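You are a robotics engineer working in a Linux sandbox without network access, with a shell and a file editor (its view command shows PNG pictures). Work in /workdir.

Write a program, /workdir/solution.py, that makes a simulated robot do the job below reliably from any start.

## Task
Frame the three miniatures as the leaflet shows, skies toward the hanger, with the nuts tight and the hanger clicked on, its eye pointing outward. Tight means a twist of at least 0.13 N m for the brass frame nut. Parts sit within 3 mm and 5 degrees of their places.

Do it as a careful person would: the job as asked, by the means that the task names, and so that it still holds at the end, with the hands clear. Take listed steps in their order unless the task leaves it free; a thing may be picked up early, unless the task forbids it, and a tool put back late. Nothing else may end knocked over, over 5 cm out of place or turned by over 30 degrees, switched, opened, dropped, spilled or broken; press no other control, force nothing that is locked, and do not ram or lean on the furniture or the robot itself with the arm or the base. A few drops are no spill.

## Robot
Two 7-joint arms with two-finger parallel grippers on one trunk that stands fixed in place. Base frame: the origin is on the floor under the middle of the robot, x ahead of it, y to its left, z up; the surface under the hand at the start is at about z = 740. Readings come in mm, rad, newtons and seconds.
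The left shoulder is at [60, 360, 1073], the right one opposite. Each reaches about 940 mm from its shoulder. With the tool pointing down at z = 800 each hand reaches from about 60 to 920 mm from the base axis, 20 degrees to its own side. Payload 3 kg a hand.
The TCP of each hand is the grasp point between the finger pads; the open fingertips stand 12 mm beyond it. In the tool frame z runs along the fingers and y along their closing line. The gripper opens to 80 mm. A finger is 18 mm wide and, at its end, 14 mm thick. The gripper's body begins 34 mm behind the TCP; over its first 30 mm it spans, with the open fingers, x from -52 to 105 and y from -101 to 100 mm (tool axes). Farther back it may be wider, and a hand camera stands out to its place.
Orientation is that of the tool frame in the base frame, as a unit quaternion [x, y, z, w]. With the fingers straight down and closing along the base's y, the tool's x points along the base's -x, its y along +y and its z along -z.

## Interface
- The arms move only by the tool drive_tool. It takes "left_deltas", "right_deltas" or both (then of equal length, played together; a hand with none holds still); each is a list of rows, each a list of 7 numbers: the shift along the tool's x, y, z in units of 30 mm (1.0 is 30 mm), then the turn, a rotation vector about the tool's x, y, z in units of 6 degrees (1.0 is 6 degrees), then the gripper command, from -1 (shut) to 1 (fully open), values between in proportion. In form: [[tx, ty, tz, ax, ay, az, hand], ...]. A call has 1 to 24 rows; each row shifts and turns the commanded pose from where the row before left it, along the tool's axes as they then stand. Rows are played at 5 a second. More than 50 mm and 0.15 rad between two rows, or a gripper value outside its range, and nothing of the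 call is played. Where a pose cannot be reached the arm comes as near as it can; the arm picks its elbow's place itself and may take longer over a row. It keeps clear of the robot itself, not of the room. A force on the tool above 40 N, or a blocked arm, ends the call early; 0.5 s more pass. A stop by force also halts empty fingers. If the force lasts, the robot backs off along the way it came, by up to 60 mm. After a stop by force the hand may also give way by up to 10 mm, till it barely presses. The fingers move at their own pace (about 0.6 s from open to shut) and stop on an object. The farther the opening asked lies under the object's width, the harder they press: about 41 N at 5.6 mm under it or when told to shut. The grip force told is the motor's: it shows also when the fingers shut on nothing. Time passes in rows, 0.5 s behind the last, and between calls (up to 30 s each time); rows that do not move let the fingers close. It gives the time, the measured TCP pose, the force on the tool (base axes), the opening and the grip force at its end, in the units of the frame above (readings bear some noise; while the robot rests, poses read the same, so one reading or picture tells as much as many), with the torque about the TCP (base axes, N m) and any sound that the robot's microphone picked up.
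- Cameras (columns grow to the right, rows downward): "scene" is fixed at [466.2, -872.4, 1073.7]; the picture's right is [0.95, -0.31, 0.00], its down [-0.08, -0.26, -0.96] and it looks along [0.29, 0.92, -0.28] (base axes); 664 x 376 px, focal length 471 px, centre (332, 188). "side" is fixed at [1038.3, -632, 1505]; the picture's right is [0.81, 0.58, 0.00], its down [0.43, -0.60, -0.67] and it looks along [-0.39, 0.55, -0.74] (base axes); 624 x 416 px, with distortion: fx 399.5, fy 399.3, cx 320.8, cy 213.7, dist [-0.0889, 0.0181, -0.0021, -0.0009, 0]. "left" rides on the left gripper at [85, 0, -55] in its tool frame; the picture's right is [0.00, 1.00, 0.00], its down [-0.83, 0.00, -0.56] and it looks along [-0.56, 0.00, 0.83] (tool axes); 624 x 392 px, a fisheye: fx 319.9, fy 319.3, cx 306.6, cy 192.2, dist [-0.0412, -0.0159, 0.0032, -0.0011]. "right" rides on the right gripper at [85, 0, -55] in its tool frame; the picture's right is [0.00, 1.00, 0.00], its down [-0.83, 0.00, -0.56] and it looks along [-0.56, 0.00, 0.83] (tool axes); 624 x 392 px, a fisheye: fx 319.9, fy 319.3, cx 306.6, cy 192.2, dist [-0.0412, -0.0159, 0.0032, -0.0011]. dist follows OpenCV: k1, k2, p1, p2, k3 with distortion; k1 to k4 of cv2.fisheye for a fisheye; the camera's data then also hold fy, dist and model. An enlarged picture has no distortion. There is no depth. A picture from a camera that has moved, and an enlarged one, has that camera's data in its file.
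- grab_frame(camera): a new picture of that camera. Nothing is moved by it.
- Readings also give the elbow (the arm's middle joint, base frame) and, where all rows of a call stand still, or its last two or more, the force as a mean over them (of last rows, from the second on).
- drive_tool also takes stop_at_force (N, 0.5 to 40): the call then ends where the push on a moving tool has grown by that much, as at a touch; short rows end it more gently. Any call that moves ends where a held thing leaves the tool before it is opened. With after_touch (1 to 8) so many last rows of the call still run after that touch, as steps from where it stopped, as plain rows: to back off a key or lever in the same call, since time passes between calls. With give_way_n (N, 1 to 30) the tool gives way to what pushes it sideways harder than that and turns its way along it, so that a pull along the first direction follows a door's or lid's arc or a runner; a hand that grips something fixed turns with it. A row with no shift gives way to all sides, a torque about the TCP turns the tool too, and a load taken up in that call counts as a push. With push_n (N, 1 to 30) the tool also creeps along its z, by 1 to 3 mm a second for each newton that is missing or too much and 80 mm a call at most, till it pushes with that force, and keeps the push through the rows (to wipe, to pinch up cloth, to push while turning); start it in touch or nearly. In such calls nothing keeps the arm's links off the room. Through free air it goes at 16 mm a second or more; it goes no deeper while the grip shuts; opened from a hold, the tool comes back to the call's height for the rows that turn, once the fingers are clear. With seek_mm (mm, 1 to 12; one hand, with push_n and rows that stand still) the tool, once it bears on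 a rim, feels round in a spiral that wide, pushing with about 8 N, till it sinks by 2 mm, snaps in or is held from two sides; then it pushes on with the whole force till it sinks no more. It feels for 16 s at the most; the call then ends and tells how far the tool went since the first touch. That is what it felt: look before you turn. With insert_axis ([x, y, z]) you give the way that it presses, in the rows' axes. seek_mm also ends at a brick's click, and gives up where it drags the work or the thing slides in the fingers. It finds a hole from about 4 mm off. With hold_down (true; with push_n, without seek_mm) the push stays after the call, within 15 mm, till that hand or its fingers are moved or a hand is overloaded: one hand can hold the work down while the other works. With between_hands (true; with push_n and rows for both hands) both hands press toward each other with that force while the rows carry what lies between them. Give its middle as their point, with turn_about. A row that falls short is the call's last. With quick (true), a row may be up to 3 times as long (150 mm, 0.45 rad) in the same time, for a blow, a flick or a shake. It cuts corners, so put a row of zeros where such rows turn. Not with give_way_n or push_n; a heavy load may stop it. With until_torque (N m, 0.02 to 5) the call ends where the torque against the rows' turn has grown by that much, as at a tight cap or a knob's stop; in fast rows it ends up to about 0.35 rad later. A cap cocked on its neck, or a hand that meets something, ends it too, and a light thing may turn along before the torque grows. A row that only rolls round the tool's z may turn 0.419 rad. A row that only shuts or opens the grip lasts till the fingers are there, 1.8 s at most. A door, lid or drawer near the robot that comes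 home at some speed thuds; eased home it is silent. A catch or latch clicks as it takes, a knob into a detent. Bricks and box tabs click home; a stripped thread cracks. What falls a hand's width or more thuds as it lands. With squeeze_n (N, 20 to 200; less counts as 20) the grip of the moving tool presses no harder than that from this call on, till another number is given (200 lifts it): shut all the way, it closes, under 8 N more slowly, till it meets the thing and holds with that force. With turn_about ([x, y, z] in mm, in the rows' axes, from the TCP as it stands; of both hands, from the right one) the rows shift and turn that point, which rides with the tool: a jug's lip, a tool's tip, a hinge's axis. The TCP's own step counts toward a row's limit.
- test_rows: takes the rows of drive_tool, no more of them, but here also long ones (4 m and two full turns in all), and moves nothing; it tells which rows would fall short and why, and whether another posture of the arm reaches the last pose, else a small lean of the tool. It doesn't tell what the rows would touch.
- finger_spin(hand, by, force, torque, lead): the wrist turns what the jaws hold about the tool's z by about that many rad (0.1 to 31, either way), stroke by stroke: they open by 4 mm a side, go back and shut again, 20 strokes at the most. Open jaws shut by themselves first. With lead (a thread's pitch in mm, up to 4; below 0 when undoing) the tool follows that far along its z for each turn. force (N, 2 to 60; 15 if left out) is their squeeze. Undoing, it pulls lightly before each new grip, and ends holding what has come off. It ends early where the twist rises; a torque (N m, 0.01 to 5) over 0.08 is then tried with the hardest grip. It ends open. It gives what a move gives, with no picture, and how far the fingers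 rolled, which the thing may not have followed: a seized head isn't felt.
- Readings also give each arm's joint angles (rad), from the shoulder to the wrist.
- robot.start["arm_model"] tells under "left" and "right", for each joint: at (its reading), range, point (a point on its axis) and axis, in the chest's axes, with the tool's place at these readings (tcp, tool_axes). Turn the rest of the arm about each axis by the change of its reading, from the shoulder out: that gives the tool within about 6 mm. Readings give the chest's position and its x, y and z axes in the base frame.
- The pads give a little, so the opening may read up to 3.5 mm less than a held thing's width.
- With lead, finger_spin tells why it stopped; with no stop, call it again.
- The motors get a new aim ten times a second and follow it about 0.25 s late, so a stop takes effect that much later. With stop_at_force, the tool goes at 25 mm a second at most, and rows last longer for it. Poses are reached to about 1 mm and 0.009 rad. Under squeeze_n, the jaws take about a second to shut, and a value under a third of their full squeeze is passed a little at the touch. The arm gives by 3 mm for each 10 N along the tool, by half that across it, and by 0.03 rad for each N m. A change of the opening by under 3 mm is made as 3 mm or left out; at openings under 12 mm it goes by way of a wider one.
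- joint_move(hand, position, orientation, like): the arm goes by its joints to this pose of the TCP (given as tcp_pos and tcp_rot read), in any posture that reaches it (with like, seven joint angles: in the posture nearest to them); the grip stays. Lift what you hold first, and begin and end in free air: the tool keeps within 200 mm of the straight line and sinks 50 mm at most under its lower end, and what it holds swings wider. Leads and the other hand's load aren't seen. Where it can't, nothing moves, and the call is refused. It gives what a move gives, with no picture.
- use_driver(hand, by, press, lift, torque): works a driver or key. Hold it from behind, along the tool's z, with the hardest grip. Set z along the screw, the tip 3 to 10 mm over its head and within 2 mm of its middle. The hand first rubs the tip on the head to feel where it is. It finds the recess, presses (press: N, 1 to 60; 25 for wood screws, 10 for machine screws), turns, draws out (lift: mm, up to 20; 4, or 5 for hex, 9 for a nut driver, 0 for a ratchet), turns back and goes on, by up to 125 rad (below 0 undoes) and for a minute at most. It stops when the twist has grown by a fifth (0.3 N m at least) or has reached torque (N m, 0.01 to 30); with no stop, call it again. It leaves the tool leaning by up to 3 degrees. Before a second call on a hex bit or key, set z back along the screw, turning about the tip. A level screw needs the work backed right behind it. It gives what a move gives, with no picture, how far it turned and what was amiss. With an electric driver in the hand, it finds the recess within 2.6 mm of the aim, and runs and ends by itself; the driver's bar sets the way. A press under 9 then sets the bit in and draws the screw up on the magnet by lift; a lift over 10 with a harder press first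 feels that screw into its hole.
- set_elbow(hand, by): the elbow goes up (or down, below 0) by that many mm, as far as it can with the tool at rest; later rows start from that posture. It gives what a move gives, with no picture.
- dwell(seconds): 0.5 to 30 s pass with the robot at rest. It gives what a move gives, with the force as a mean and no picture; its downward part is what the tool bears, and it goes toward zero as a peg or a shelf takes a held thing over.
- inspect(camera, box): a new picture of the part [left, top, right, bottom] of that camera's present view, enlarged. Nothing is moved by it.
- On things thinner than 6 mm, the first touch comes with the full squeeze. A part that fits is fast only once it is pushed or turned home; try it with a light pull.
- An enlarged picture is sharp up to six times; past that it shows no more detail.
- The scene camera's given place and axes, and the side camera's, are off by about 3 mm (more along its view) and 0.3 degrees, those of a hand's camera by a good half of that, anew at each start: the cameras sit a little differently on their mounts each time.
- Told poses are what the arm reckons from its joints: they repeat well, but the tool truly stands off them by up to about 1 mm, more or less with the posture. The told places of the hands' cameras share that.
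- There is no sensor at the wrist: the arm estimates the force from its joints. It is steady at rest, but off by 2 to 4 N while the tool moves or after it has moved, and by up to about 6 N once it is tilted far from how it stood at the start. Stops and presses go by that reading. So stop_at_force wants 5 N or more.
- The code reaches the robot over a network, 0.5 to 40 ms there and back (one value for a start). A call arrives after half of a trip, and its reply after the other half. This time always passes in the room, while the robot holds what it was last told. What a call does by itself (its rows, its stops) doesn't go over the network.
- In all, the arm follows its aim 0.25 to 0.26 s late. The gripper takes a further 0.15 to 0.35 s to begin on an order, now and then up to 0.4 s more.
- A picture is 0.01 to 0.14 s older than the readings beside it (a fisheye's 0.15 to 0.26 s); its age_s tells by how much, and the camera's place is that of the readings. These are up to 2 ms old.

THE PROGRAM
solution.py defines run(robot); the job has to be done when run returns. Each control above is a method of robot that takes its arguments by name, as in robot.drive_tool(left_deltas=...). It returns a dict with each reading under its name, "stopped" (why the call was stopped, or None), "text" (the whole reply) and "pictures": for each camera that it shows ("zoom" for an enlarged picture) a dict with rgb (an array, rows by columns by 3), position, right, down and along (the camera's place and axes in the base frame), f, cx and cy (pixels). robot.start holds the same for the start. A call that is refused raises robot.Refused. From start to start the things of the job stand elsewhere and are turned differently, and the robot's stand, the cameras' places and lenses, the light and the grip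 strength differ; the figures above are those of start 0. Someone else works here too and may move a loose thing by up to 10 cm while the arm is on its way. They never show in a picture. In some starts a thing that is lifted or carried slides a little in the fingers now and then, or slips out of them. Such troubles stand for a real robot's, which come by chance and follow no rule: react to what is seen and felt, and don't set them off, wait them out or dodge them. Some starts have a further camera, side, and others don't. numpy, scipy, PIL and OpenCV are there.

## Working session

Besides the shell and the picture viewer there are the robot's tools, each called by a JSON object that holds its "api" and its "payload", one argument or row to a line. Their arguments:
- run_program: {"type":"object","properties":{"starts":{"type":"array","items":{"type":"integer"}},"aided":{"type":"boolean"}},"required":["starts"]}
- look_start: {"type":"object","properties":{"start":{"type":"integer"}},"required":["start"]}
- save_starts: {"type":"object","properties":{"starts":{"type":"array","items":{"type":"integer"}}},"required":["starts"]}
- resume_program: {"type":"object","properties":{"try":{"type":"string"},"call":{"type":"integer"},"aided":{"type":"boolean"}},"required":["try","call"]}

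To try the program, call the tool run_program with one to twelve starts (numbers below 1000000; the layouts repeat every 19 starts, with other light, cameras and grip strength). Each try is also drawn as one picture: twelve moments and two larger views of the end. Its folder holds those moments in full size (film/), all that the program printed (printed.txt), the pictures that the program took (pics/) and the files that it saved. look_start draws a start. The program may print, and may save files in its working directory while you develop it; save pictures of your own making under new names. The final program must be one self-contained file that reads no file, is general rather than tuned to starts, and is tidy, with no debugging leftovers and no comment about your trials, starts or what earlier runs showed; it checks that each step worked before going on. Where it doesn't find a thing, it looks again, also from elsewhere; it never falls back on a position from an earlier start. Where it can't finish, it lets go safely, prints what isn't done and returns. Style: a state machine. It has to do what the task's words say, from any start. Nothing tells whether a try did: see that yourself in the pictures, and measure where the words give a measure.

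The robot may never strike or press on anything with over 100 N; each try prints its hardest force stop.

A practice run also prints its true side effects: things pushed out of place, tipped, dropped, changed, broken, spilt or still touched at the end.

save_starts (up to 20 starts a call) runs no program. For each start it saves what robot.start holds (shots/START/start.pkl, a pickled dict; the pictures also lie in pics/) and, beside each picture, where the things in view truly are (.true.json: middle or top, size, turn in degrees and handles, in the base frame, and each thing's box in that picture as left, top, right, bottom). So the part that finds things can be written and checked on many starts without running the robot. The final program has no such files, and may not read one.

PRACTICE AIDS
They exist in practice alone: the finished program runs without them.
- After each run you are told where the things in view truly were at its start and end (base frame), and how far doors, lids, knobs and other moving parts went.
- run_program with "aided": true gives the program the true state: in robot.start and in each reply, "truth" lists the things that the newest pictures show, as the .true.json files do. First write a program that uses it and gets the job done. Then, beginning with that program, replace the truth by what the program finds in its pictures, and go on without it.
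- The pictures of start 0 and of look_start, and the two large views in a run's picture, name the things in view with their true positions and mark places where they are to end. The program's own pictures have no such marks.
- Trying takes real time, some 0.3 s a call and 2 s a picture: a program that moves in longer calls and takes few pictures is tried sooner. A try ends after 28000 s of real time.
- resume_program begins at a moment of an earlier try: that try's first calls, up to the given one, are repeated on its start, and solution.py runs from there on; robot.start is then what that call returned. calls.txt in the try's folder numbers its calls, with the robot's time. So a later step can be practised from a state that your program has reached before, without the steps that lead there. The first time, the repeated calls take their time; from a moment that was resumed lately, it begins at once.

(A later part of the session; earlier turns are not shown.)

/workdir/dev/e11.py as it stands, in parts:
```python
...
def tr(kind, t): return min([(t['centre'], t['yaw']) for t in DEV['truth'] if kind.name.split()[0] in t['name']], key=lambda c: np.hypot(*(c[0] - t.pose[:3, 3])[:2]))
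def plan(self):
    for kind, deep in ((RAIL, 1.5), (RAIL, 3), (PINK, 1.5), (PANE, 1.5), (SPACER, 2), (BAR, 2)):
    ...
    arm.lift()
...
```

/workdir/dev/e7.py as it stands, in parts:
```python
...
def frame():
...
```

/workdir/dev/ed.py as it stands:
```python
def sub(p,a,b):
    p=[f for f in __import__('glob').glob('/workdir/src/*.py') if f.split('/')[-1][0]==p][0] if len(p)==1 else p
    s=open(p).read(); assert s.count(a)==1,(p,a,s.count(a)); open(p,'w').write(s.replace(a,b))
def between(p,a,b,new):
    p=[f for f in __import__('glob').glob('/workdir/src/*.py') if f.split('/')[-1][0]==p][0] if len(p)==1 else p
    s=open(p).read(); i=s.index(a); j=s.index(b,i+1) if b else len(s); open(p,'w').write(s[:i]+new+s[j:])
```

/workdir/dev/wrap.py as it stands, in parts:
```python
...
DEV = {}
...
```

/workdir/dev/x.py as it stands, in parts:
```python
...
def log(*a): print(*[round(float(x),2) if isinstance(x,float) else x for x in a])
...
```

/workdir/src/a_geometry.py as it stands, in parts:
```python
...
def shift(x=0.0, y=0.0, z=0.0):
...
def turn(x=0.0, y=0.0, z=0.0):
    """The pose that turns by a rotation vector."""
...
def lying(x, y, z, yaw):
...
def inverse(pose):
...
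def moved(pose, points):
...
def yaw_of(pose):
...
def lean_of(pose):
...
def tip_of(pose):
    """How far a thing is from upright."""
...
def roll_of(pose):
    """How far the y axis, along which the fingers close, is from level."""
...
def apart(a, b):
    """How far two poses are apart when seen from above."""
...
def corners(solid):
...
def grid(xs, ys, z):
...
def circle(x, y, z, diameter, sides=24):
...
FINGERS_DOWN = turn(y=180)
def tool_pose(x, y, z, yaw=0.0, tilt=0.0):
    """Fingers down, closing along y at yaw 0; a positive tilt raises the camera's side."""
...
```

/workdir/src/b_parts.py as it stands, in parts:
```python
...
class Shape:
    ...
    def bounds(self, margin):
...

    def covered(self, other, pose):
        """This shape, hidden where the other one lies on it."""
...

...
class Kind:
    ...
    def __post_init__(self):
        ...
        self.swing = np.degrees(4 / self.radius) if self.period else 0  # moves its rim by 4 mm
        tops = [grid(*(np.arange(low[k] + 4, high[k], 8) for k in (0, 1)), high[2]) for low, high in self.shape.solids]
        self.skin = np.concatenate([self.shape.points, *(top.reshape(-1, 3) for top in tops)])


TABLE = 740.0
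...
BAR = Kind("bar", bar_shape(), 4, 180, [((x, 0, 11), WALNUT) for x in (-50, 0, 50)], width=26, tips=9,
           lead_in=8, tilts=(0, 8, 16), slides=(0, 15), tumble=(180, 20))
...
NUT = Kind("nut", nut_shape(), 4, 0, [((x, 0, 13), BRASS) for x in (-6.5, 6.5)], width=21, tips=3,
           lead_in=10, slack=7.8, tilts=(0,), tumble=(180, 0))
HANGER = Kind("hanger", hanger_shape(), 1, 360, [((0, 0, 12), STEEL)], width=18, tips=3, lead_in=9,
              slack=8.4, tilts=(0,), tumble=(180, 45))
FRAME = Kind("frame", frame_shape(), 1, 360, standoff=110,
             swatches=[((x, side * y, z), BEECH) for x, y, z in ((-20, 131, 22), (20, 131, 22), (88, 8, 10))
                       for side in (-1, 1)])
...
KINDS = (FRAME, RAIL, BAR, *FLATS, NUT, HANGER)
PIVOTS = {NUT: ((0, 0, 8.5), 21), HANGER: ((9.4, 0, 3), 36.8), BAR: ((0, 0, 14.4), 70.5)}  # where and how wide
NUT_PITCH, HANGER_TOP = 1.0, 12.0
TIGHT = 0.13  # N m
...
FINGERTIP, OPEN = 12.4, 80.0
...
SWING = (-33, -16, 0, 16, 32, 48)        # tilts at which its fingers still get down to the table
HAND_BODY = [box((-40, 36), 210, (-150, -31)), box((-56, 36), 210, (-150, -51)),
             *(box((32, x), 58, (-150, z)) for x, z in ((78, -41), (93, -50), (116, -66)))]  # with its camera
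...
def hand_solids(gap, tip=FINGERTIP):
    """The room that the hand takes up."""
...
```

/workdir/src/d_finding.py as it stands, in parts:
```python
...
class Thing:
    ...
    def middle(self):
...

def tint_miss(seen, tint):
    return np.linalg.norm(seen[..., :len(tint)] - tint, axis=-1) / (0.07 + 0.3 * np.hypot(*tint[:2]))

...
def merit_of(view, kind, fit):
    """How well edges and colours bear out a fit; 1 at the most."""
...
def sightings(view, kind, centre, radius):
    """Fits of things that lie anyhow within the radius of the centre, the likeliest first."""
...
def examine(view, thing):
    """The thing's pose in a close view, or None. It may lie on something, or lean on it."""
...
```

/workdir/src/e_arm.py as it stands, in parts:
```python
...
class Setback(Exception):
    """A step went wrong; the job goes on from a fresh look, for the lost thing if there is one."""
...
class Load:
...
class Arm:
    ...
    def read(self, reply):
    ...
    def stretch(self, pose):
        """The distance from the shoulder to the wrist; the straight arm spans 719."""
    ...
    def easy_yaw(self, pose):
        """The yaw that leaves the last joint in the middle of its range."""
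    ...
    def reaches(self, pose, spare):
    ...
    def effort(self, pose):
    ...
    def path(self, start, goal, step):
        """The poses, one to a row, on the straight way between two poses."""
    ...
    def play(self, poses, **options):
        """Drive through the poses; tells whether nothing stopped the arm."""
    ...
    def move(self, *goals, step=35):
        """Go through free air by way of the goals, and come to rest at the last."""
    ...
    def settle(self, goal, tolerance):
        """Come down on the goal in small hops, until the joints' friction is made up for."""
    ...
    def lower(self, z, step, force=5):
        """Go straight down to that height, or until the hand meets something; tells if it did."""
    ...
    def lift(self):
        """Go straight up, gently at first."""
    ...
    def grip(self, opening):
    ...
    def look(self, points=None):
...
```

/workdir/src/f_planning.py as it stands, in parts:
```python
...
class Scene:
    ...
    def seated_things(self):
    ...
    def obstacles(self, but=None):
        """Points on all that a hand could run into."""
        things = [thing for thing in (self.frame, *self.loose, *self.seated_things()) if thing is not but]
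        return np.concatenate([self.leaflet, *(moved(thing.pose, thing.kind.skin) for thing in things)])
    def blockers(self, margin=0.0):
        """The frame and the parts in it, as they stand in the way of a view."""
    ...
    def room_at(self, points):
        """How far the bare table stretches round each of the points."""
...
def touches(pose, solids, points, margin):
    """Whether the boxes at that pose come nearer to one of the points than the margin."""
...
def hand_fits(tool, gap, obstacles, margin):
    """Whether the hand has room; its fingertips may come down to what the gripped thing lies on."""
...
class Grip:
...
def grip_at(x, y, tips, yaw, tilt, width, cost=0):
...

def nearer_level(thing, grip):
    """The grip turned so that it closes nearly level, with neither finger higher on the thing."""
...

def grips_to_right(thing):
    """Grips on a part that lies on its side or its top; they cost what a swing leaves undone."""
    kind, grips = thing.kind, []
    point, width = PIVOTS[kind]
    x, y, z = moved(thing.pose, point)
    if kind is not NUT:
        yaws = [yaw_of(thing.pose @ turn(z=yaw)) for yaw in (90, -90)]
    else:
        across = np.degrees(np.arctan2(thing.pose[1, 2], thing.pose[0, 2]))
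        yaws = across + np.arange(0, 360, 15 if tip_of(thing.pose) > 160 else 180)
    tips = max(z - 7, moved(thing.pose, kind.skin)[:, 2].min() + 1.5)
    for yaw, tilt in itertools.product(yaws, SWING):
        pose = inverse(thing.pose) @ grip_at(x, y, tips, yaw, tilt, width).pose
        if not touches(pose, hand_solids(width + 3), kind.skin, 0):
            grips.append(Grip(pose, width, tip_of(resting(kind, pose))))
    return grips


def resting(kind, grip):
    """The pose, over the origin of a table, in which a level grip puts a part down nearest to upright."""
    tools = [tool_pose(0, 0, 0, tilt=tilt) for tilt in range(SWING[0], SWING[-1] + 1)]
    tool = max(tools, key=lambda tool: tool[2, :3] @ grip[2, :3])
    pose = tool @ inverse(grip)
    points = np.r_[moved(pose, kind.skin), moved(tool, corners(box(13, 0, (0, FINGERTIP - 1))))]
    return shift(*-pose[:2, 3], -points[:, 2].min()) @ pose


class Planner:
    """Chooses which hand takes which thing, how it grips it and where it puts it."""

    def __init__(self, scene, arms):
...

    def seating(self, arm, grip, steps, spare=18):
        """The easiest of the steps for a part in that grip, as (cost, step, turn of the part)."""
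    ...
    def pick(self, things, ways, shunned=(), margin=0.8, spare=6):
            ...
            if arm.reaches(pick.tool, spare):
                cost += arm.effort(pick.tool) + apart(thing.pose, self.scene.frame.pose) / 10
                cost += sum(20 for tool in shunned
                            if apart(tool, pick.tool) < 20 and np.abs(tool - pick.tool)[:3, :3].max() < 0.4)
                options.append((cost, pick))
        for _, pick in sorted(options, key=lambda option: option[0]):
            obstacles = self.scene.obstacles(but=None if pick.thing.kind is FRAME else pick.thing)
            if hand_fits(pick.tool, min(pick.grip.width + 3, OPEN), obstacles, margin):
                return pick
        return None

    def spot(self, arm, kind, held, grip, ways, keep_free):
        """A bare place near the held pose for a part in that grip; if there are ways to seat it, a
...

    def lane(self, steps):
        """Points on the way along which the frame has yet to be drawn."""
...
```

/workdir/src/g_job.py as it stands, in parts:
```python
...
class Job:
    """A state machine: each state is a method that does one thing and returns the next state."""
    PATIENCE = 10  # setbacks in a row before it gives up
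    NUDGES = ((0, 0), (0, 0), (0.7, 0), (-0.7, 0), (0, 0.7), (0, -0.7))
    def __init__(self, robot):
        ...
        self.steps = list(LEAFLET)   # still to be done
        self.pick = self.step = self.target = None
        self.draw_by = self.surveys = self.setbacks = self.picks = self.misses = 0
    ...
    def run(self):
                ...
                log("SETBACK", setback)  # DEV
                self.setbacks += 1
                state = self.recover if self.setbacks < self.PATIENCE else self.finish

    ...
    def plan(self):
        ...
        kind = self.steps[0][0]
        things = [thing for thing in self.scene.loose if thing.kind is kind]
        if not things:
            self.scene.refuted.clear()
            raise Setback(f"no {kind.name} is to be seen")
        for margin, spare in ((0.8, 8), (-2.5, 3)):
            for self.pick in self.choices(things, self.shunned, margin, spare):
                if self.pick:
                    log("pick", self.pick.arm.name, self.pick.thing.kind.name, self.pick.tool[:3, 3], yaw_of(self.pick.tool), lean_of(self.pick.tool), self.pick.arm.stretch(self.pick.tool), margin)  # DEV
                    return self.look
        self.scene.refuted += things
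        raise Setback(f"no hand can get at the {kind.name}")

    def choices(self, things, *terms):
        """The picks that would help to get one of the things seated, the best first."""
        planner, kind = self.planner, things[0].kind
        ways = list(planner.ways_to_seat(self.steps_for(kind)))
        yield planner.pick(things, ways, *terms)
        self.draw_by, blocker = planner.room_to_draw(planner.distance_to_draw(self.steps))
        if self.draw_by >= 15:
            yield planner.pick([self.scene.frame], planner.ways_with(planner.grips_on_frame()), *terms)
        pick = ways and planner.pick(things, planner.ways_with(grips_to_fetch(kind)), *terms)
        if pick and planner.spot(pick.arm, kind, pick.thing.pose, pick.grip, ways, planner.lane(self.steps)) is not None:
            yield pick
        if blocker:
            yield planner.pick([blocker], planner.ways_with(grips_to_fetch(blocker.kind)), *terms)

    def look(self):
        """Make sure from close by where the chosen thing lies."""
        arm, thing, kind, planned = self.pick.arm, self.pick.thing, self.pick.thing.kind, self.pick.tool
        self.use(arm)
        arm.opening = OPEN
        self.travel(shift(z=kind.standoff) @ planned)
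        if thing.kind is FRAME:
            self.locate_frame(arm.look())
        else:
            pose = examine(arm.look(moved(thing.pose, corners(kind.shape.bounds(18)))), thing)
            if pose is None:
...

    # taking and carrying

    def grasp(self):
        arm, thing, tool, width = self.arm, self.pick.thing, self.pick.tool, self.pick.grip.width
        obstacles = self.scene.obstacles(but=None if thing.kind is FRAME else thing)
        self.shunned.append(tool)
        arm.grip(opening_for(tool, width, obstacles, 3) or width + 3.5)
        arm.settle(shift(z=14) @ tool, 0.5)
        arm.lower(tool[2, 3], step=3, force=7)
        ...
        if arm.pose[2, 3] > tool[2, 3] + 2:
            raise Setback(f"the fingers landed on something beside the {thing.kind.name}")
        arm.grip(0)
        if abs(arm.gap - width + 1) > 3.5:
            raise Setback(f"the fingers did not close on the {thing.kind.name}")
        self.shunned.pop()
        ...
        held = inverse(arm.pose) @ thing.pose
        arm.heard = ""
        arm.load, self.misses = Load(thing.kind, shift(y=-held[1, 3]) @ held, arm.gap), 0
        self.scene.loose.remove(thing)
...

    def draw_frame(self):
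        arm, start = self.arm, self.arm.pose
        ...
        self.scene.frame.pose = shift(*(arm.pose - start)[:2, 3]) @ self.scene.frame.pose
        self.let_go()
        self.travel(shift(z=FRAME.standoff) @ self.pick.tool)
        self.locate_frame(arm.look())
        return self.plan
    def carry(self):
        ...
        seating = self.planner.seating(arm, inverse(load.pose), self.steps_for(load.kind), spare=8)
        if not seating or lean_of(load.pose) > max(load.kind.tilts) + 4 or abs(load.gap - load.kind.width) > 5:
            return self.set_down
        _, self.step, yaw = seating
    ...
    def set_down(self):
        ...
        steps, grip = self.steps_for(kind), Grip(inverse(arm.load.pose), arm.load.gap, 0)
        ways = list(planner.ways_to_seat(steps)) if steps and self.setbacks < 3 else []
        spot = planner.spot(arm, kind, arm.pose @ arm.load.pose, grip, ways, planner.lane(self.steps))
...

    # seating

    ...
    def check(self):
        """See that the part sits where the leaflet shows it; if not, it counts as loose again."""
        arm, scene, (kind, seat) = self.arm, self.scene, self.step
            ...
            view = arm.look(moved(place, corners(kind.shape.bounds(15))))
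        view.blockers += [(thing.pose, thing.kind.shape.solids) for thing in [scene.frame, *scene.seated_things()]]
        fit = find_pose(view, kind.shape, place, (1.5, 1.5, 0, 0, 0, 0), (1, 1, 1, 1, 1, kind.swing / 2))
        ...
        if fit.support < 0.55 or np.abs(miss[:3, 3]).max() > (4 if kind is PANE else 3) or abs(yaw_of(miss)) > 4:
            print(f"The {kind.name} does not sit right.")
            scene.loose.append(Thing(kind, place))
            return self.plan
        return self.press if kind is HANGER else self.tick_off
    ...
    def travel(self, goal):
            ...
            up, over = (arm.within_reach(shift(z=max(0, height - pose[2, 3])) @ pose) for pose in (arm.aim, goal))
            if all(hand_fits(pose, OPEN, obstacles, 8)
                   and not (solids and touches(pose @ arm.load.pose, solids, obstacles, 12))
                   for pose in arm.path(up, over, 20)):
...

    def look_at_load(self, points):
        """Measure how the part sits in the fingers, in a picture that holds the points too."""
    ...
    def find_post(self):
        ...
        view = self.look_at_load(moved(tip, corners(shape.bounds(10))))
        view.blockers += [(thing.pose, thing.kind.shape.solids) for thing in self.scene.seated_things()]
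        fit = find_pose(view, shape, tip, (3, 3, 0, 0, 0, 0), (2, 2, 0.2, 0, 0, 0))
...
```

```bash
cd /workdir && export OMP_NUM_THREADS=1 && cat > /tmp/e.py <<'E'
exec(open('dev/ed.py').read())
sub('b','''        tops = [grid(*(np.arange(low[k] + 4, high[k], 8) for k in (0, 1)), high[2]) for low, high in self.shape.solids]
        self.skin = np.concatenate([self.shape.points, *(top.reshape(-1, 3) for top in tops)])
''','''        self.skin = self.shape.skin()
''')
sub('b','''    def covered(self, other, pose):''','''    def skin(self):
        """Points on its edges, its corners and its top faces."""
        tops = [grid(*(np.arange(low[k] + 4, high[k], 8) for k in (0, 1)), high[2]) for low, high in self.solids]
        return np.concatenate([self.points, *map(corners, self.solids), *(top.reshape(-1, 3) for top in tops)])

    def covered(self, other, pose):''')
between('b','PIVOTS =','NUT_PITCH, HANGER_TOP','''# Where the fingers, closing along its x, may take a part that has tumbled, and how wide it is there.
PIVOTS = {NUT: [((0, 0, 8.5), 21)], HANGER: [((9.4, 0, 3), 36.8)],
          BAR: [*(((0, 0, z), 70.5) for z in range(18, 25)), ((0, 0, 0), 56)]}
''')
between('f','def grips_to_right(thing):','def resting(','''def grips_to_right(thing):
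    """Grips on a part that lies on its side or its top; they cost what a swing leaves undone."""
    kind, grips = thing.kind, []
    if kind is NUT:
        axis = np.degrees(np.arctan2(thing.pose[1, 2], thing.pose[0, 2]))
        yaws = axis + np.arange(0, 360, 15 if tip_of(thing.pose) > 160 else 180)
    else:
        yaws = [yaw_of(thing.pose @ turn(z=yaw)) for yaw in (90, -90)]
    lowest = moved(thing.pose, kind.skin)[:, 2].min()
    for yaw, tilt in itertools.product(yaws, SWING):
        for point, width in PIVOTS[kind]:
            x, y, z = moved(thing.pose, point)
            tool = grip_at(x, y, max(z - 7, lowest + 1.5), yaw, tilt, width).pose
            pose = inverse(thing.pose) @ shift(*6 * tool[:2, 2]) @ tool
            if not touches(pose, hand_solids(width + 3), kind.skin, 0.3):
                grips.append(Grip(pose, width, tip_of(resting(kind, pose))))
                break
    return grips


def grips_to_shove(thing, way):
    """The shut fingers on top of a part, to slide it that way."""
    points = moved(thing.pose, thing.kind.skin)
    top = points[:, 2].max()
    x, y, _ = points[points[:, 2] > top - 5].mean(axis=0) if is_steep(thing) else thing.middle
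    grips = [grip_at(x, y, top, yaw_of(thing.pose) + yaw, tilt, 0) for yaw in range(0, 360, 90) for tilt in SWING]
    return [Grip(inverse(thing.pose) @ grip.pose, 0, grip.cost, way) for grip in grips]


''')
sub('f','''def nearer_level(''','''def is_steep(thing):
    return tip_of(thing.pose) > 20 and not is_tumbled(thing)


def nearer_level(''')
sub('f','''                cost += arm.effort(pick.tool) + apart(thing.pose, self.scene.frame.pose) / 10
                cost += sum(20 for tool in shunned
                            if apart(tool, pick.tool) < 20 and np.abs(tool - pick.tool)[:3, :3].max() < 0.4)
''','''                cost += arm.effort(pick.tool) + 2 * roll_of(pick.tool) + apart(thing.pose, self.scene.frame.pose) / 10
                cost += sum(30 if np.abs(tool - pick.tool)[:3, :3].max() < 0.4 else 15
                            for tool in shunned if apart(tool, pick.tool) < 9)
''')
sub('f','''        for _, pick in sorted(options, key=lambda option: option[0]):
            obstacles = self.scene.obstacles(but=None if pick.thing.kind is FRAME else pick.thing)
            if hand_fits(pick.tool, min(pick.grip.width + 3, OPEN), obstacles, margin):
                return pick
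''','''        obstacles = {thing: self.scene.obstacles(but=thing) for thing in things}
        for _, pick in sorted(options, key=lambda option: option[0]):
            if self.admits(pick.tool, min(pick.grip.width + 3, OPEN), obstacles[pick.thing], margin):
                return pick
''')
sub('f','''        """Points on all that a hand could run into."""
        things = [thing for thing in (self.frame, *self.loose, *self.seated_things()) if thing is not but]''','''        """Points on all that a hand could run into, but for one loose part."""
        things = [self.frame, *self.seated_things(), *(thing for thing in self.loose if thing is not but)]''')
sub('f','''    def seating(self, arm''','''    def admits(self, tool, gap, obstacles, margin):
        return hand_fits(tool, gap, obstacles, margin) and not touches(tool, HAND_BODY, self.scene.clutter, 3)

    def seating(self, arm''')
between('f','    def spot(self','    def lane(','''    def spot(self, arm, kind, grip, now, ways, keep_free):
        """The tool's pose for putting a part down on a bare place near where the tool is now; if there
        are ways to seat the part, on a place from where that can go on."""
        obstacles, rest = np.r_[self.scene.obstacles(), keep_free], resting(kind, grip.pose)
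        places = grid(np.arange(320, 800, 14), np.arange(-600, 600, 14), TABLE).reshape(-1, 3)
        places = places[self.scene.room_at(places) > 20]
        reach = [np.hypot(*(places - other.shoulder)[:, :2].T) for other in {arm, *(way[1] for way in ways)}]
        costs = np.maximum(np.max(reach, axis=0), 660) + 0.4 * np.hypot(*(places - now[:3, 3])[:, :2].T)
        options = [(cost + yaw ** 2 / 60, place, yaw) for cost, place in zip(costs, places)
                   for yaw in range(-150, 181, 30)]
        for _, place, yaw in sorted(options, key=lambda option: option[0]):
            pose = lying(*place, yaw_of(now) + yaw) @ rest
            if (self.scene.room_at(moved(pose, kind.shape.points[::4])).min() > 10
                    and arm.reaches(pose @ grip.pose, 15)
                    and not touches(pose, [kind.shape.bounds(0)], obstacles, 11)
                    and self.admits(pose @ grip.pose, grip.width + 12, obstacles, -2.5)
                    and (not ways or self.is_handy(Thing(kind, settled(pose)), ways))):
                return pose @ grip.pose
        return None

    def is_handy(self, thing, ways):
        if is_tumbled(thing):
            ways = self.ways_with([grip for grip in grips_to_right(thing) if grip.cost < tip_of(thing.pose) - 60])
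        return self.pick([thing], ways, margin=3, spare=16) is not None

    def way_to_shove(self, thing):
        """A steep part goes up onto what it leans on, any other to where it is least hemmed in."""
        if is_steep(thing):
            return -30 * thing.pose[:2, 2] / np.hypot(*thing.pose[:2, 2])
        low, high = thing.kind.shape.bounds(0)
        floor = moved(thing.pose, thing.kind.skin)[:, 2].min()
        around = np.r_[self.scene.obstacles(but=thing), self.scene.clutter]
        around = around[around[:, 2] > floor + 2]

        def crowding(way):
            points = moved(inverse(shift(*way) @ thing.pose), around)
            return np.exp(-np.linalg.norm(points - np.clip(points, low, high), axis=1) / 10).sum()

        return min((25 * turn(z=yaw)[:2, 0] for yaw in range(0, 360, 30)), key=crowding)

''')
sub('f','''class Planner:''','''def settled(pose):
    """How a part that is let go on the table comes to lie."""
    return lying(*pose[:2, 3], TABLE, yaw_of(pose)) if tip_of(pose) < 45 else pose


class Planner:''')

# job
sub('g','self.pick = self.step = self.target = None','self.pick = self.step = self.target = self.lost = None')
sub('g','''                self.setbacks += 1
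''','''                self.setbacks, self.lost = self.setbacks + 1, getattr(setback, "lost", None) or self.lost
''')
sub('g','PATIENCE = 10','PATIENCE = 14')
sub('g','''    def plan(self):''','''    def seek(self):
        """Look for a part that fell or was moved: where it was last, then all round that place."""
        lost, self.lost = self.lost, None
        self.scene.loose = [thing for thing in self.scene.loose if thing is not lost]
        around = [(*(160 * turn(z=yaw)[:2, 0]), 45) for yaw in range(0, 360, 60)]
        for x, y, roll in [(0, 0, 45), (0, 0, -15), (0, 0, 105), *around]:
            pose = self.search(lost.kind, shift(*lost.middle[:2] + (x, y), TABLE + 15), roll)
            if pose is not None:
                self.scene.loose.append(Thing(lost.kind, pose, astray=True))
                return self.plan
        self.scene.doubted.append(lost)
        return self.survey

    def search(self, kind, place, roll):
        """The pose of a part near that place that is not yet accounted for, or None."""
        self.use(self.arm if self.arm.side * place[1, 3] > -100 else self.arms[int(place[1, 3] < 0)])
        arm, scene = self.arm, self.scene
        arm.opening = OPEN
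        x, y = np.clip(place[:2, 3], (380, -650), (900, 750))
        self.travel(tool_pose(x, y, TABLE + 190, arm.easy_yaw(place) + roll * arm.side) @ shift(30))
        view = arm.look(moved(place, [point for point, _ in circle(0, 0, 0, 260)]))
        known, tried = scene.seated_things() + scene.loose, []
        for fit in sightings(view, kind, place[:3, 3], 110):
            thing = Thing(kind, fit.pose)
            if len(tried) < 3 and merit_of(view, kind, fit) > 0.45 and not is_among(thing, known + tried):
                tried.append(thing)
                pose = self.look_closely(thing)
                if pose is not None and not is_among(Thing(kind, pose), known):
                    return pose
        return None

    def plan(self):''')
between('g','''        things = [thing for thing in self.scene.loose if thing.kind is kind]''','''    def look(self):''','''        things = [thing for thing in self.scene.loose if thing.kind is kind]
        things = [thing for thing in things if thing.astray] or things
        if not things:
            raise Setback(f"no {kind.name} is to be seen", Thing(kind, self.scene.frame.pose))
        for margin, spare in ((0.8, 8), (-2.5, 3)):
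            for self.pick in self.choices(things, self.shunned, margin, spare):
                if self.pick:
                    log("pick", self.pick.arm.name, self.pick.thing.kind.name, self.pick.tool[:3, 3], yaw_of(self.pick.tool), lean_of(self.pick.tool), self.pick.arm.stretch(self.pick.tool), margin, self.pick.grip.shove)  # DEV
                    return self.look
        raise Setback(f"no hand can get at the {kind.name}", things[0])

    def choices(self, things, shunned, margin, spare):
        """The picks that would help to get one of the things seated, the best first."""
        planner, kind = self.planner, things[0].kind

        def pick(thing, grips):
            return planner.pick([thing], planner.ways_with(grips), shunned, margin, spare)

        if things[0].astray and (margin < 0 and self.picks % 2 or len(shunned) % 3 == 2):
            yield pick(things[0], grips_to_shove(things[0], planner.way_to_shove(things[0])))
        ways = list(planner.ways_to_seat(self.steps_for(kind)))
        level = [thing for thing in things if roll_of(thing.pose) < 5 and tip_of(thing.pose) < 15]
        yield planner.pick(level, ways, shunned, margin, spare)
        self.draw_by, blocker = planner.room_to_draw(planner.distance_to_draw(self.steps))
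        if self.draw_by >= 15 and not (ways and things[0].astray):
            yield pick(self.scene.frame, planner.grips_on_frame())
        for fetch in (pick(thing, grips_to_fetch(thing)) for thing in things if ways):
            if fetch and planner.spot(fetch.arm, kind, fetch.grip, fetch.tool, ways, planner.lane(self.steps)) is not None:
                yield fetch
        if blocker:
            yield pick(blocker, grips_to_fetch(blocker))

''')
between('g','''            pose = examine(arm.look(moved(thing.pose''','''    # taking and carrying''','''            pose = self.look_closely(thing)
            if pose is None:
                self.shunned.append(planned)
                raise Setback(f"the {kind.name} is not where it was seen", thing)
            thing.pose, thing.eye = pose, None
        if not arm.reaches(self.pick.tool, 1) or np.abs(self.pick.tool - planned)[:3, :3].max() > 0.12:
            return self.plan
        return self.grasp if self.pick.grip.shove is None else self.shove

''')
sub('g','self.scene.obstacles(but=None if thing.kind is FRAME else thing)','self.scene.obstacles(but=thing)')
sub('g','''        obstacles = self.scene.obstacles(but=thing)
''','''        obstacles, lost = self.scene.obstacles(but=thing), None if thing.kind is FRAME else thing
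''')
sub('g','arm.settle(shift(z=14) @ tool, 0.5)','arm.settle(shift(z=26 if thing.astray else 14) @ tool, 0.5)')
sub('g','beside the {thing.kind.name}")','beside the {thing.kind.name}", lost)')
sub('g','did not close on the {thing.kind.name}")','did not close on the {thing.kind.name}", lost)')
sub('g','''        arm.heard = ""
        arm.load, self.misses = Load(thing.kind, shift(y=-held[1, 3]) @ held, arm.gap), 0''','''        centring = shift(y=inverse(self.pick.grip.pose)[1, 3] - held[1, 3])
        arm.load, arm.heard, self.misses = Load(thing.kind, centring @ held, arm.gap), "", 0''')
sub('g','''    def draw_frame(self):''','''    def shove(self):
        """Slide a part that no grip can take out of its corner, under the shut fingertips."""
        arm, thing, tool = self.arm, self.pick.thing, self.pick.tool
        self.shunned.append(tool)
        self.lost = thing
        arm.grip(0)
        arm.move(shift(z=10) @ tool)
        arm.lower(TABLE + FINGERTIP + 1, step=1.5)
        pressed = shift(z=-1.5) @ arm.aim
        arm.play([pressed] + arm.path(pressed, shift(*self.pick.grip.shove) @ pressed, 2), stop_at_force=14)
        arm.aim = arm.pose
        arm.lift()
        return self.seek

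    def draw_frame(self):''')
sub('g','''        if not seating or lean_of(load.pose) > max(load.kind.tilts) + 4 or abs(load.gap - load.kind.width) > 5:
            return self.set_down''','''        is_square = tip_of(FINGERS_DOWN @ load.pose) < max(load.kind.tilts) + 4 and roll_of(inverse(load.pose)) < 2.5
        if not (seating and is_square and abs(load.gap - load.kind.width) < 5):
            return self.set_down''')
between('g','''        ways = list(planner.ways_to_seat(steps)) if steps and self.setbacks < 3''','''    # seating''','''        for ways in (list(planner.ways_to_seat(steps)) if steps else [], []):
            tool = planner.spot(arm, kind, grip, arm.pose, ways, planner.lane(self.steps))
            if tool is not None:
                break
        else:
            raise Setback(f"there is no room to put the {kind.name} down")
        self.travel(shift(z=28) @ tool)
        arm.lower(tool[2, 3] + 4, step=5, force=8) or arm.lower(tool[2, 3] - 3, step=1.2)
        log("set_down", tool[:3, 3], lean_of(tool), arm.pose[2, 3] - tool[2, 3])  # DEV
        if arm.pose[2, 3] > tool[2, 3] + 9:
            raise Setback(f"something lies where the {kind.name} was to be put")
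        held = arm.pose @ arm.load.pose
        self.scene.loose.append(Thing(kind, settled(held), astray=tip_of(held) > 20))
        self.let_go()
        return self.plan

''')
sub('g','''        view.blockers += [(thing.pose, thing.kind.shape.solids) for thing in [scene.frame, *scene.seated_things()]]''','''        view.blockers += scene.blockers()''')
sub('g','''        view.blockers += [(thing.pose, thing.kind.shape.solids) for thing in self.scene.seated_things()]''','''        view.blockers += self.scene.blockers()[1:]''')
sub('g','''            print(f"The {kind.name} does not sit right.")
            scene.loose.append(Thing(kind, place))
            return self.plan''','''            raise Setback(f"the {kind.name} does not sit right", Thing(kind, place))''')
sub('g','; if not, it counts as loose again."""','."""')
sub('g','''            self.let_go()
        return self.survey
''','''            self.let_go()
        return self.seek if self.lost else self.survey
''')
sub('g','''    def look_at_load(self''','''    def look_closely(self, thing):
        view = self.arm.look(moved(thing.pose, corners(thing.kind.shape.bounds(18))))
        view.blockers += self.scene.blockers(margin=-1)
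        return examine(view, thing)

    def look_at_load(self''')
sub('g','''            if all(hand_fits(pose, OPEN, obstacles, 8)
''','''            if all(not touches(pose, hand_solids(OPEN), obstacles, 8)
''')
sub('d','''def tint_miss(''','''def is_among(thing, others):
    """Whether a thing is only another sighting of one of the others."""
    for other in others:
        if abs(other.kind.radius - thing.kind.radius) < 1:
            offset = np.abs(other.middle - thing.middle) @ (1, 1, 0.3)
            askew = np.linalg.norm(np.cross(other.pose[:3, 0], thing.pose[:3, 0])) * bool(thing.kind.period)
            if offset + askew * thing.kind.radius < (4 if other.eye is None else 14):
                return True
    return False


def tint_miss(''')
sub('g','thing = Thing(kind, fit.pose)\n            if len(tried)','thing = Thing(kind, fit.pose, view.eye)\n            if len(tried)')
E
python3 /tmp/e.py; python3 - <<'E'
exec(open('/workdir/dev/x.py').read())
for k in (NUT,HANGER,BAR):
    for a in (90,180):
        P=turn(x=a); P=shift(600,0,TABLE-moved(P,k.skin)[:,2].min())@P; t=Thing(k,P); t0=time.time()
        print(k.name,a,sorted({(round(lean_of(P@g.pose)),round(g.cost),g.width,*np.round(moved(g.pose,(0,0,FINGERTIP)),1)[[2]].tolist()) for g in grips_to_right(t)}),time.time()-t0)
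E
cat dev/dry.py
```

```text
nut 90 [(0, 42, 21, 8.5), (0, 57, 21, 8.5), (16, 26, 21, 5.9), (16, 41, 21, 5.9), (16, 58, 21, 11.1), (16, 73, 21, 11.1), (32, 25, 21, 4.3), (32, 74, 21, 12.7), (33, 9, 21, 4.3), (33, 90, 21, 12.7), (48, 9, 21, 3.9), (48, 90, 21, 13.1)] 0.11215519905090332
nut 180 [(0, 132, 21, 11.5), (16, 116, 21, 9.7), (16, 131, 21, 9.7), (32, 115, 21, 8.1), (33, 99, 21, 8.0), (48, 99, 21, 6.7)] 1.289708137512207
hanger 90 [(0, 42, 36.8, 3.0), (0, 57, 36.8, 3.0), (16, 26, 36.8, 0.4), (16, 41, 36.8, 0.4), (16, 58, 36.8, 5.6), (16, 73, 36.8, 5.6), (32, 25, 36.8, -1.2), (32, 74, 36.8, 7.2), (33, 9, 36.8, -1.2), (33, 90, 36.8, 7.2), (48, 9, 36.8, -1.6), (48, 90, 36.8, 7.6)] 0.10500597953796387
hanger 180 [(0, 132, 36.8, 10.0), (16, 116, 36.8, 8.2), (16, 131, 36.8, 8.2), (32, 115, 36.8, 6.6), (33, 99, 36.8, 6.5), (48, 99, 36.8, 5.2)] 0.10711169242858887
bar 90 [(0, 42, 70.5, 23.0), (0, 57, 70.5, 23.0), (16, 26, 70.5, 19.4), (16, 41, 70.5, 19.4), (16, 58, 56, 2.6), (16, 73, 56, 2.6), (32, 25, 70.5, 16.8), (32, 74, 56, 4.2), (33, 9, 70.5, 16.8), (33, 90, 56, 4.2), (48, 9, 70.5, 16.4), (48, 90, 56, 4.6)] 0.20468664169311523
bar 180 [(0, 132, 56, 7.0), (16, 116, 56, 5.2), (16, 131, 56, 5.2), (32, 115, 56, 3.6), (33, 99, 56, 3.5), (48, 99, 56, 2.2)] 0.14023232460021973
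exec(open('/workdir/dev/x.py').read())
import types
def checkpoint(j,s): pass
OUT=[]
def log(*a):
    if a[0]=='pick': OUT.append(f"{a[1][0].upper()}:{a[2][:3]}"+(f"/t{a[5]:.0f}" if a[5]>1 else '')+('/M' if a[7]<0 else '')+('/long' if J.pick.grip.width>70 else '')+(f'/d{J.draw_by}' if a[2]=='frame' else ''))
    if a[0]=='set_down': OUT.append('>(%d,%d)'%tuple(a[1][:2]))
class Fake:
    class Refused(Exception): pass
    def __init__(s,n):
        s.start=pickle.load(open(f'/workdir/shots/{n}/start.pkl','rb')); s.last=dict(s.start); s.P={}; s.n=0; s.rows=0
        for h in('left','right'):
            P=shift(*s.start[h+'_tcp_pos']); P[:3,:3]=Rotation.from_quat(s.start[h+'_tcp_rot']).as_matrix(); s.P[h]=P
    def drive_tool(s,left_deltas=None,right_deltas=None,**kw):
        h='left' if left_deltas else 'right'; s.n+=1; a=J.arms[h=='right']
        for r in left_deltas or right_deltas:
            r=np.array(r); assert np.linalg.norm(r[:3])*30<50 and np.linalg.norm(r[3:6])*6<8.55,r
            s.P[h]=s.P[h]@shift(*r[:3]*30)@turn(*r[3:6]*6); s.rows+=1
            if a.stretch(s.P[h])>717 or abs(wrapped(yaw_of(s.P[h])-a.easy_yaw(s.P[h])))>160: OUT.append('!REACH')
        g=(r[6]+1)*40
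        s.last={**s.last,'stopped':None,h+'_tcp_pos':s.P[h][:3,3],h+'_tcp_rot':Rotation.from_matrix(s.P[h][:3,:3]).as_quat(),h+'_finger_gap':g if g>1 else J.pick.grip.width,
          h+'_joint angles':[0]*6+[np.radians(a.side*wrapped(yaw_of(s.P[h])-a.easy_yaw(s.P[h]))-45)]}
        return s.last
    def finger_spin(s,**kw): return {**s.last,'stopped':'rose to the torque'}
Arm.wring=lambda s,e:(setattr(s,'heard','snap'),1)[1]
Job.press=lambda s:s.tick_off
Arm.calibrate=lambda s:True
Arm.look=lambda s,p=None:types.SimpleNamespace(blockers=[])
def survey(s):
    if s.scene.frame: return None
    f=f'/tmp/scene_{r}.pkl'
    if not os.path.exists(f):
        globals().update(REAL); s.scene.update(TopView(survey_views(r)),[k for k,_ in s.steps]); c=s.scene
        pickle.dump((c.frame.pose,[(t.kind.name,t.pose) for t in c.loose],c.room,0,c.leaflet),open(f,'wb'))
    F,lo,*rest=pickle.load(open(f,'rb')); c=s.scene; c.room,c.corner,c.leaflet=rest; F[2,3]=742; c.frame=Thing(FRAME,F)
    c.loose=[Thing([k for k in KINDS if k.name==n][0],P) for n,P in lo]
    for t in c.loose: t.pose[2,3]=752 if t.kind in FLATS else 740
    globals().update(FAKE); return s.plan
REAL={k:globals()[k] for k in('examine','find_pose','unlikeness')}
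FAKE=dict(examine=lambda v,t:t.pose,find_pose=lambda v,sh,P,*a:Fit(P,1,np.zeros(6)),unlikeness=lambda *a:0)
Job.survey=survey
_low=Arm.lower
Arm.lower=lambda s,z,step,force=5:_low(s,z+7*(force==6)+4*(force==7 and step<2),step,force)
for r in eval(sys.argv[1]):
    OUT.clear(); t0=time.time(); R=Fake(int(r.split('start')[1])); J=Job(R); J.run(); print(r,R.n,R.rows,'%.0fs'%(time.time()-t0),' '.join(OUT))
```

```bash
cd /workdir && grep -n "out of reach" runs/016_start56/log.txt | head -3; n=$(grep -n -m1 "out of reach" runs/016_start56/log.txt | cut -d: -f1); sed -n "$((n-9)),$((n+8))p" runs/016_start56/log.txt | cut -c1-160; grep -c "out of reach" runs/01[678]*/log.txt | grep -v ":0"; tail -12 runs/016_start56/log_calls.txt | cut -c1-330
```

```text
334:   SETBACK the right arm fell short of its goal (out of reach)
337:   SETBACK the right arm fell short of its goal (out of reach)
339:   SETBACK the right arm fell short of its goal (out of reach)
457 plan [12] t=890 real=1136
   pick right bar [ 693.03 -262.88  760.81] -0.5 16.0 517.9 0.8
457 look [12] t=890 real=1136
   examine bar 0.81 [-2.23  0.98 -0.43] [ 712.75 -264.04  737.68] 1.03
459 grasp [12] t=911 real=1146
   settle 1 [-0.55  0.47  0.24] 0.1
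   grasp 38 [-0.45 -0.03  0.14] 
465 carry [12] t=921 real=1150
465 align [12] t=921 real=1150
   SETBACK the right arm fell short of its goal (out of reach)
466 recover [12] t=924 real=1153
467 survey [12] t=926 real=1154
   SETBACK the right arm fell short of its goal (out of reach)
470 recover [12] t=931 real=1158
   SETBACK the right arm fell short of its goal (out of reach)
471 recover [12] t=932 real=1159
   SETBACK the right arm fell short of its goal (out of reach)
472 finish [12] t=933 real=1160
runs/016_start56/log.txt:4
runs/018_start4/log.txt:1
467 drive_tool right [683.2, 44.8, 860.0] [0.7, 0.5, -1.3] [-0.09, 0.01, -0.26] 25.1 
468 drive_tool right [479.8, 30.3, 1029.8] [0.3, 1.3, 0.2] [-0.24, -0.16, 0.01] 25.1 
470 drive_tool right [596.4, 18.2, 1030.4] [-0.3, 0.7, -1.7] [-0.07, -0.12, 0.08] 25.1 right hand out of reach, approached as far as the arm can: row 5 (row 5: joint 1 at its end (1 is at the shoulder); short by 15.0 mm and 0.0 rad)
471 drive_tool right [597.2, 15.8, 1039.0] [-0.3, 0.6, -1.1] [-0.1, -0.24, -0.09] 25.1 right hand out of reach, approached as far as the arm can: row 3 (row 3: joint 1 at its end (1 is at the shoulder); short by 10.0 mm and 0.0 rad)
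472 drive_tool right [596.3, 14.8, 1056.0] [0.9, 1.7, -1.8] [-0.14, 0.12, -0.11] 25.1 right hand out of reach, approached as far as the arm can: row 4 (row 4: joint 1 at its end (1 is at the shoulder); short by 12.0 mm and 0.0 rad)
473 drive_tool right [610.9, -136.7, 790.7] [0.3, 0.2, -1.0] [-0.1, 0.02, -0.12] 25.1 
474 drive_tool right [610.6, -136.0, 766.2] [1.4, 0.0, 1.5] [0.14, 0.0, -0.22] 25.1 
475 drive_tool right [611.1, -136.1, 765.0] [1.6, -0.9, 0.2] [0.18, -0.09, -0.19] 25.1 stopped in row 5 (right hand): the force on the tool changed by as much as was asked; the commanded pose now lies on the row's line, as far along as the tool got
476 drive_tool right [611.1, -136.1, 765.0] [1.3, -0.7, -0.6] [0.19, -0.06, -0.18] 31.0 
477 drive_tool right [610.1, -136.9, 794.8] [0.2, -0.2, -2.4] [-0.07, -0.27, -0.12] 31.0 
478 drive_tool right [610.1, -136.6, 824.9] [0.9, -0.9, -2.0] [0.07, -0.16, -0.25] 31.0 
479 drive_tool right [419.6, -529.9, 997.7] [1.9, 1.4, -0.5] [-0.12, -0.06, -0.16] 31.0 
```

```bash
cd /workdir && python3 -c "
import pickle,numpy as np
s=pickle.load(open('shots/0/start.pkl','rb'))
for h in ('left','right'):
  m=s['arm_model'][h]
  for k in ('at','range','point','axis'): print(h,k,np.round(m[k],2).tolist())
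"; sed -n 466,468p runs/016_start56/calls.txt | cut -c1-200; grep "^466 " runs/016_start56/log_calls.txt | cut -c1-400; cat runs/01[2-8]*/log_calls.txt | grep -o "\(left\|right\) hand out of reach.*" | sed 's/rows\? [0-9, to-]*//g; s/short by.*//; s/approached as far as the arm can//' | sort | uniq -c | sort -rn | head; grep -c "joint 1 at" runs/01[2-8]*/log_calls.txt | grep -v ":0"
```

```text
left at [0.21, 0.29, 0.09, 1.71, -0.03, 1.14, 0.31]
left range [[-2.86, 2.86], [-1.73, 1.73], [-2.86, 2.86], [0.1, 3.04], [-2.86, 2.86], [-0.58, 3.12], [-3.65, 2.08]]
left point [[60.0, 360.0, 0.0], [60.0, 360.0, 0.0], [147.8, 341.0, 303.0], [223.2, 317.1, 279.6], [589.1, 202.2, 194.5], [589.1, 202.2, 194.5], [672.8, 175.4, 87.5]]
left axis [[0.0, 0.0, -1.0], [0.21, 0.98, 0.0], [-0.28, 0.06, -0.96], [0.29, 0.96, -0.03], [-0.87, 0.28, 0.42], [0.31, 0.95, 0.0], [0.0, -0.0, 1.0]]
right at [0.09, 0.07, 0.09, 2.0, -0.01, 1.07, 0.18]
right range [[-2.86, 2.86], [-1.73, 1.73], [-2.86, 2.86], [0.1, 3.04], [-2.86, 2.86], [-0.58, 3.12], [-3.65, 2.08]]
right point [[60.0, -360.0, 0.0], [60.0, -360.0, 0.0], [81.5, -358.0, 315.3], [162.5, -343.2, 309.6], [532.8, -274.9, 198.0], [532.8, -274.9, 198.0], [619.3, -258.8, 91.0]]
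right axis [[0.0, 0.0, 1.0], [-0.09, 1.0, 0.0], [0.07, 0.01, 1.0], [-0.18, 0.98, 0.01], [0.86, 0.16, -0.48], [-0.18, 0.98, 0.0], [-0.0, -0.0, -1.0]]
466 924.2 s drive_tool
467 926.0 s drive_tool
468 929.0 s drive_tool
466 drive_tool right [682.9, 44.7, 829.9] [1.4, 0.9, -1.8] [-0.05, 0.11, -0.25] 25.1 right hand out of reach, approached as far as the arm can: row 12 (row 12: joint 1, 2 at its end (1 is at the shoulder); short by 20.0 mm and 0.0 rad)
      3 right hand out of reach, : (: joint 1 at its end (1 is at the shoulder); 
      2 right hand out of reach, : (: the arm is stretched; 
      1 right hand out of reach, : (: joint 6 at its end (1 is at the shoulder); 
      1 right hand out of reach, : (: joint 1, 2 at its end (1 is at the shoulder); 
runs/016_start56/log_calls.txt:3
```

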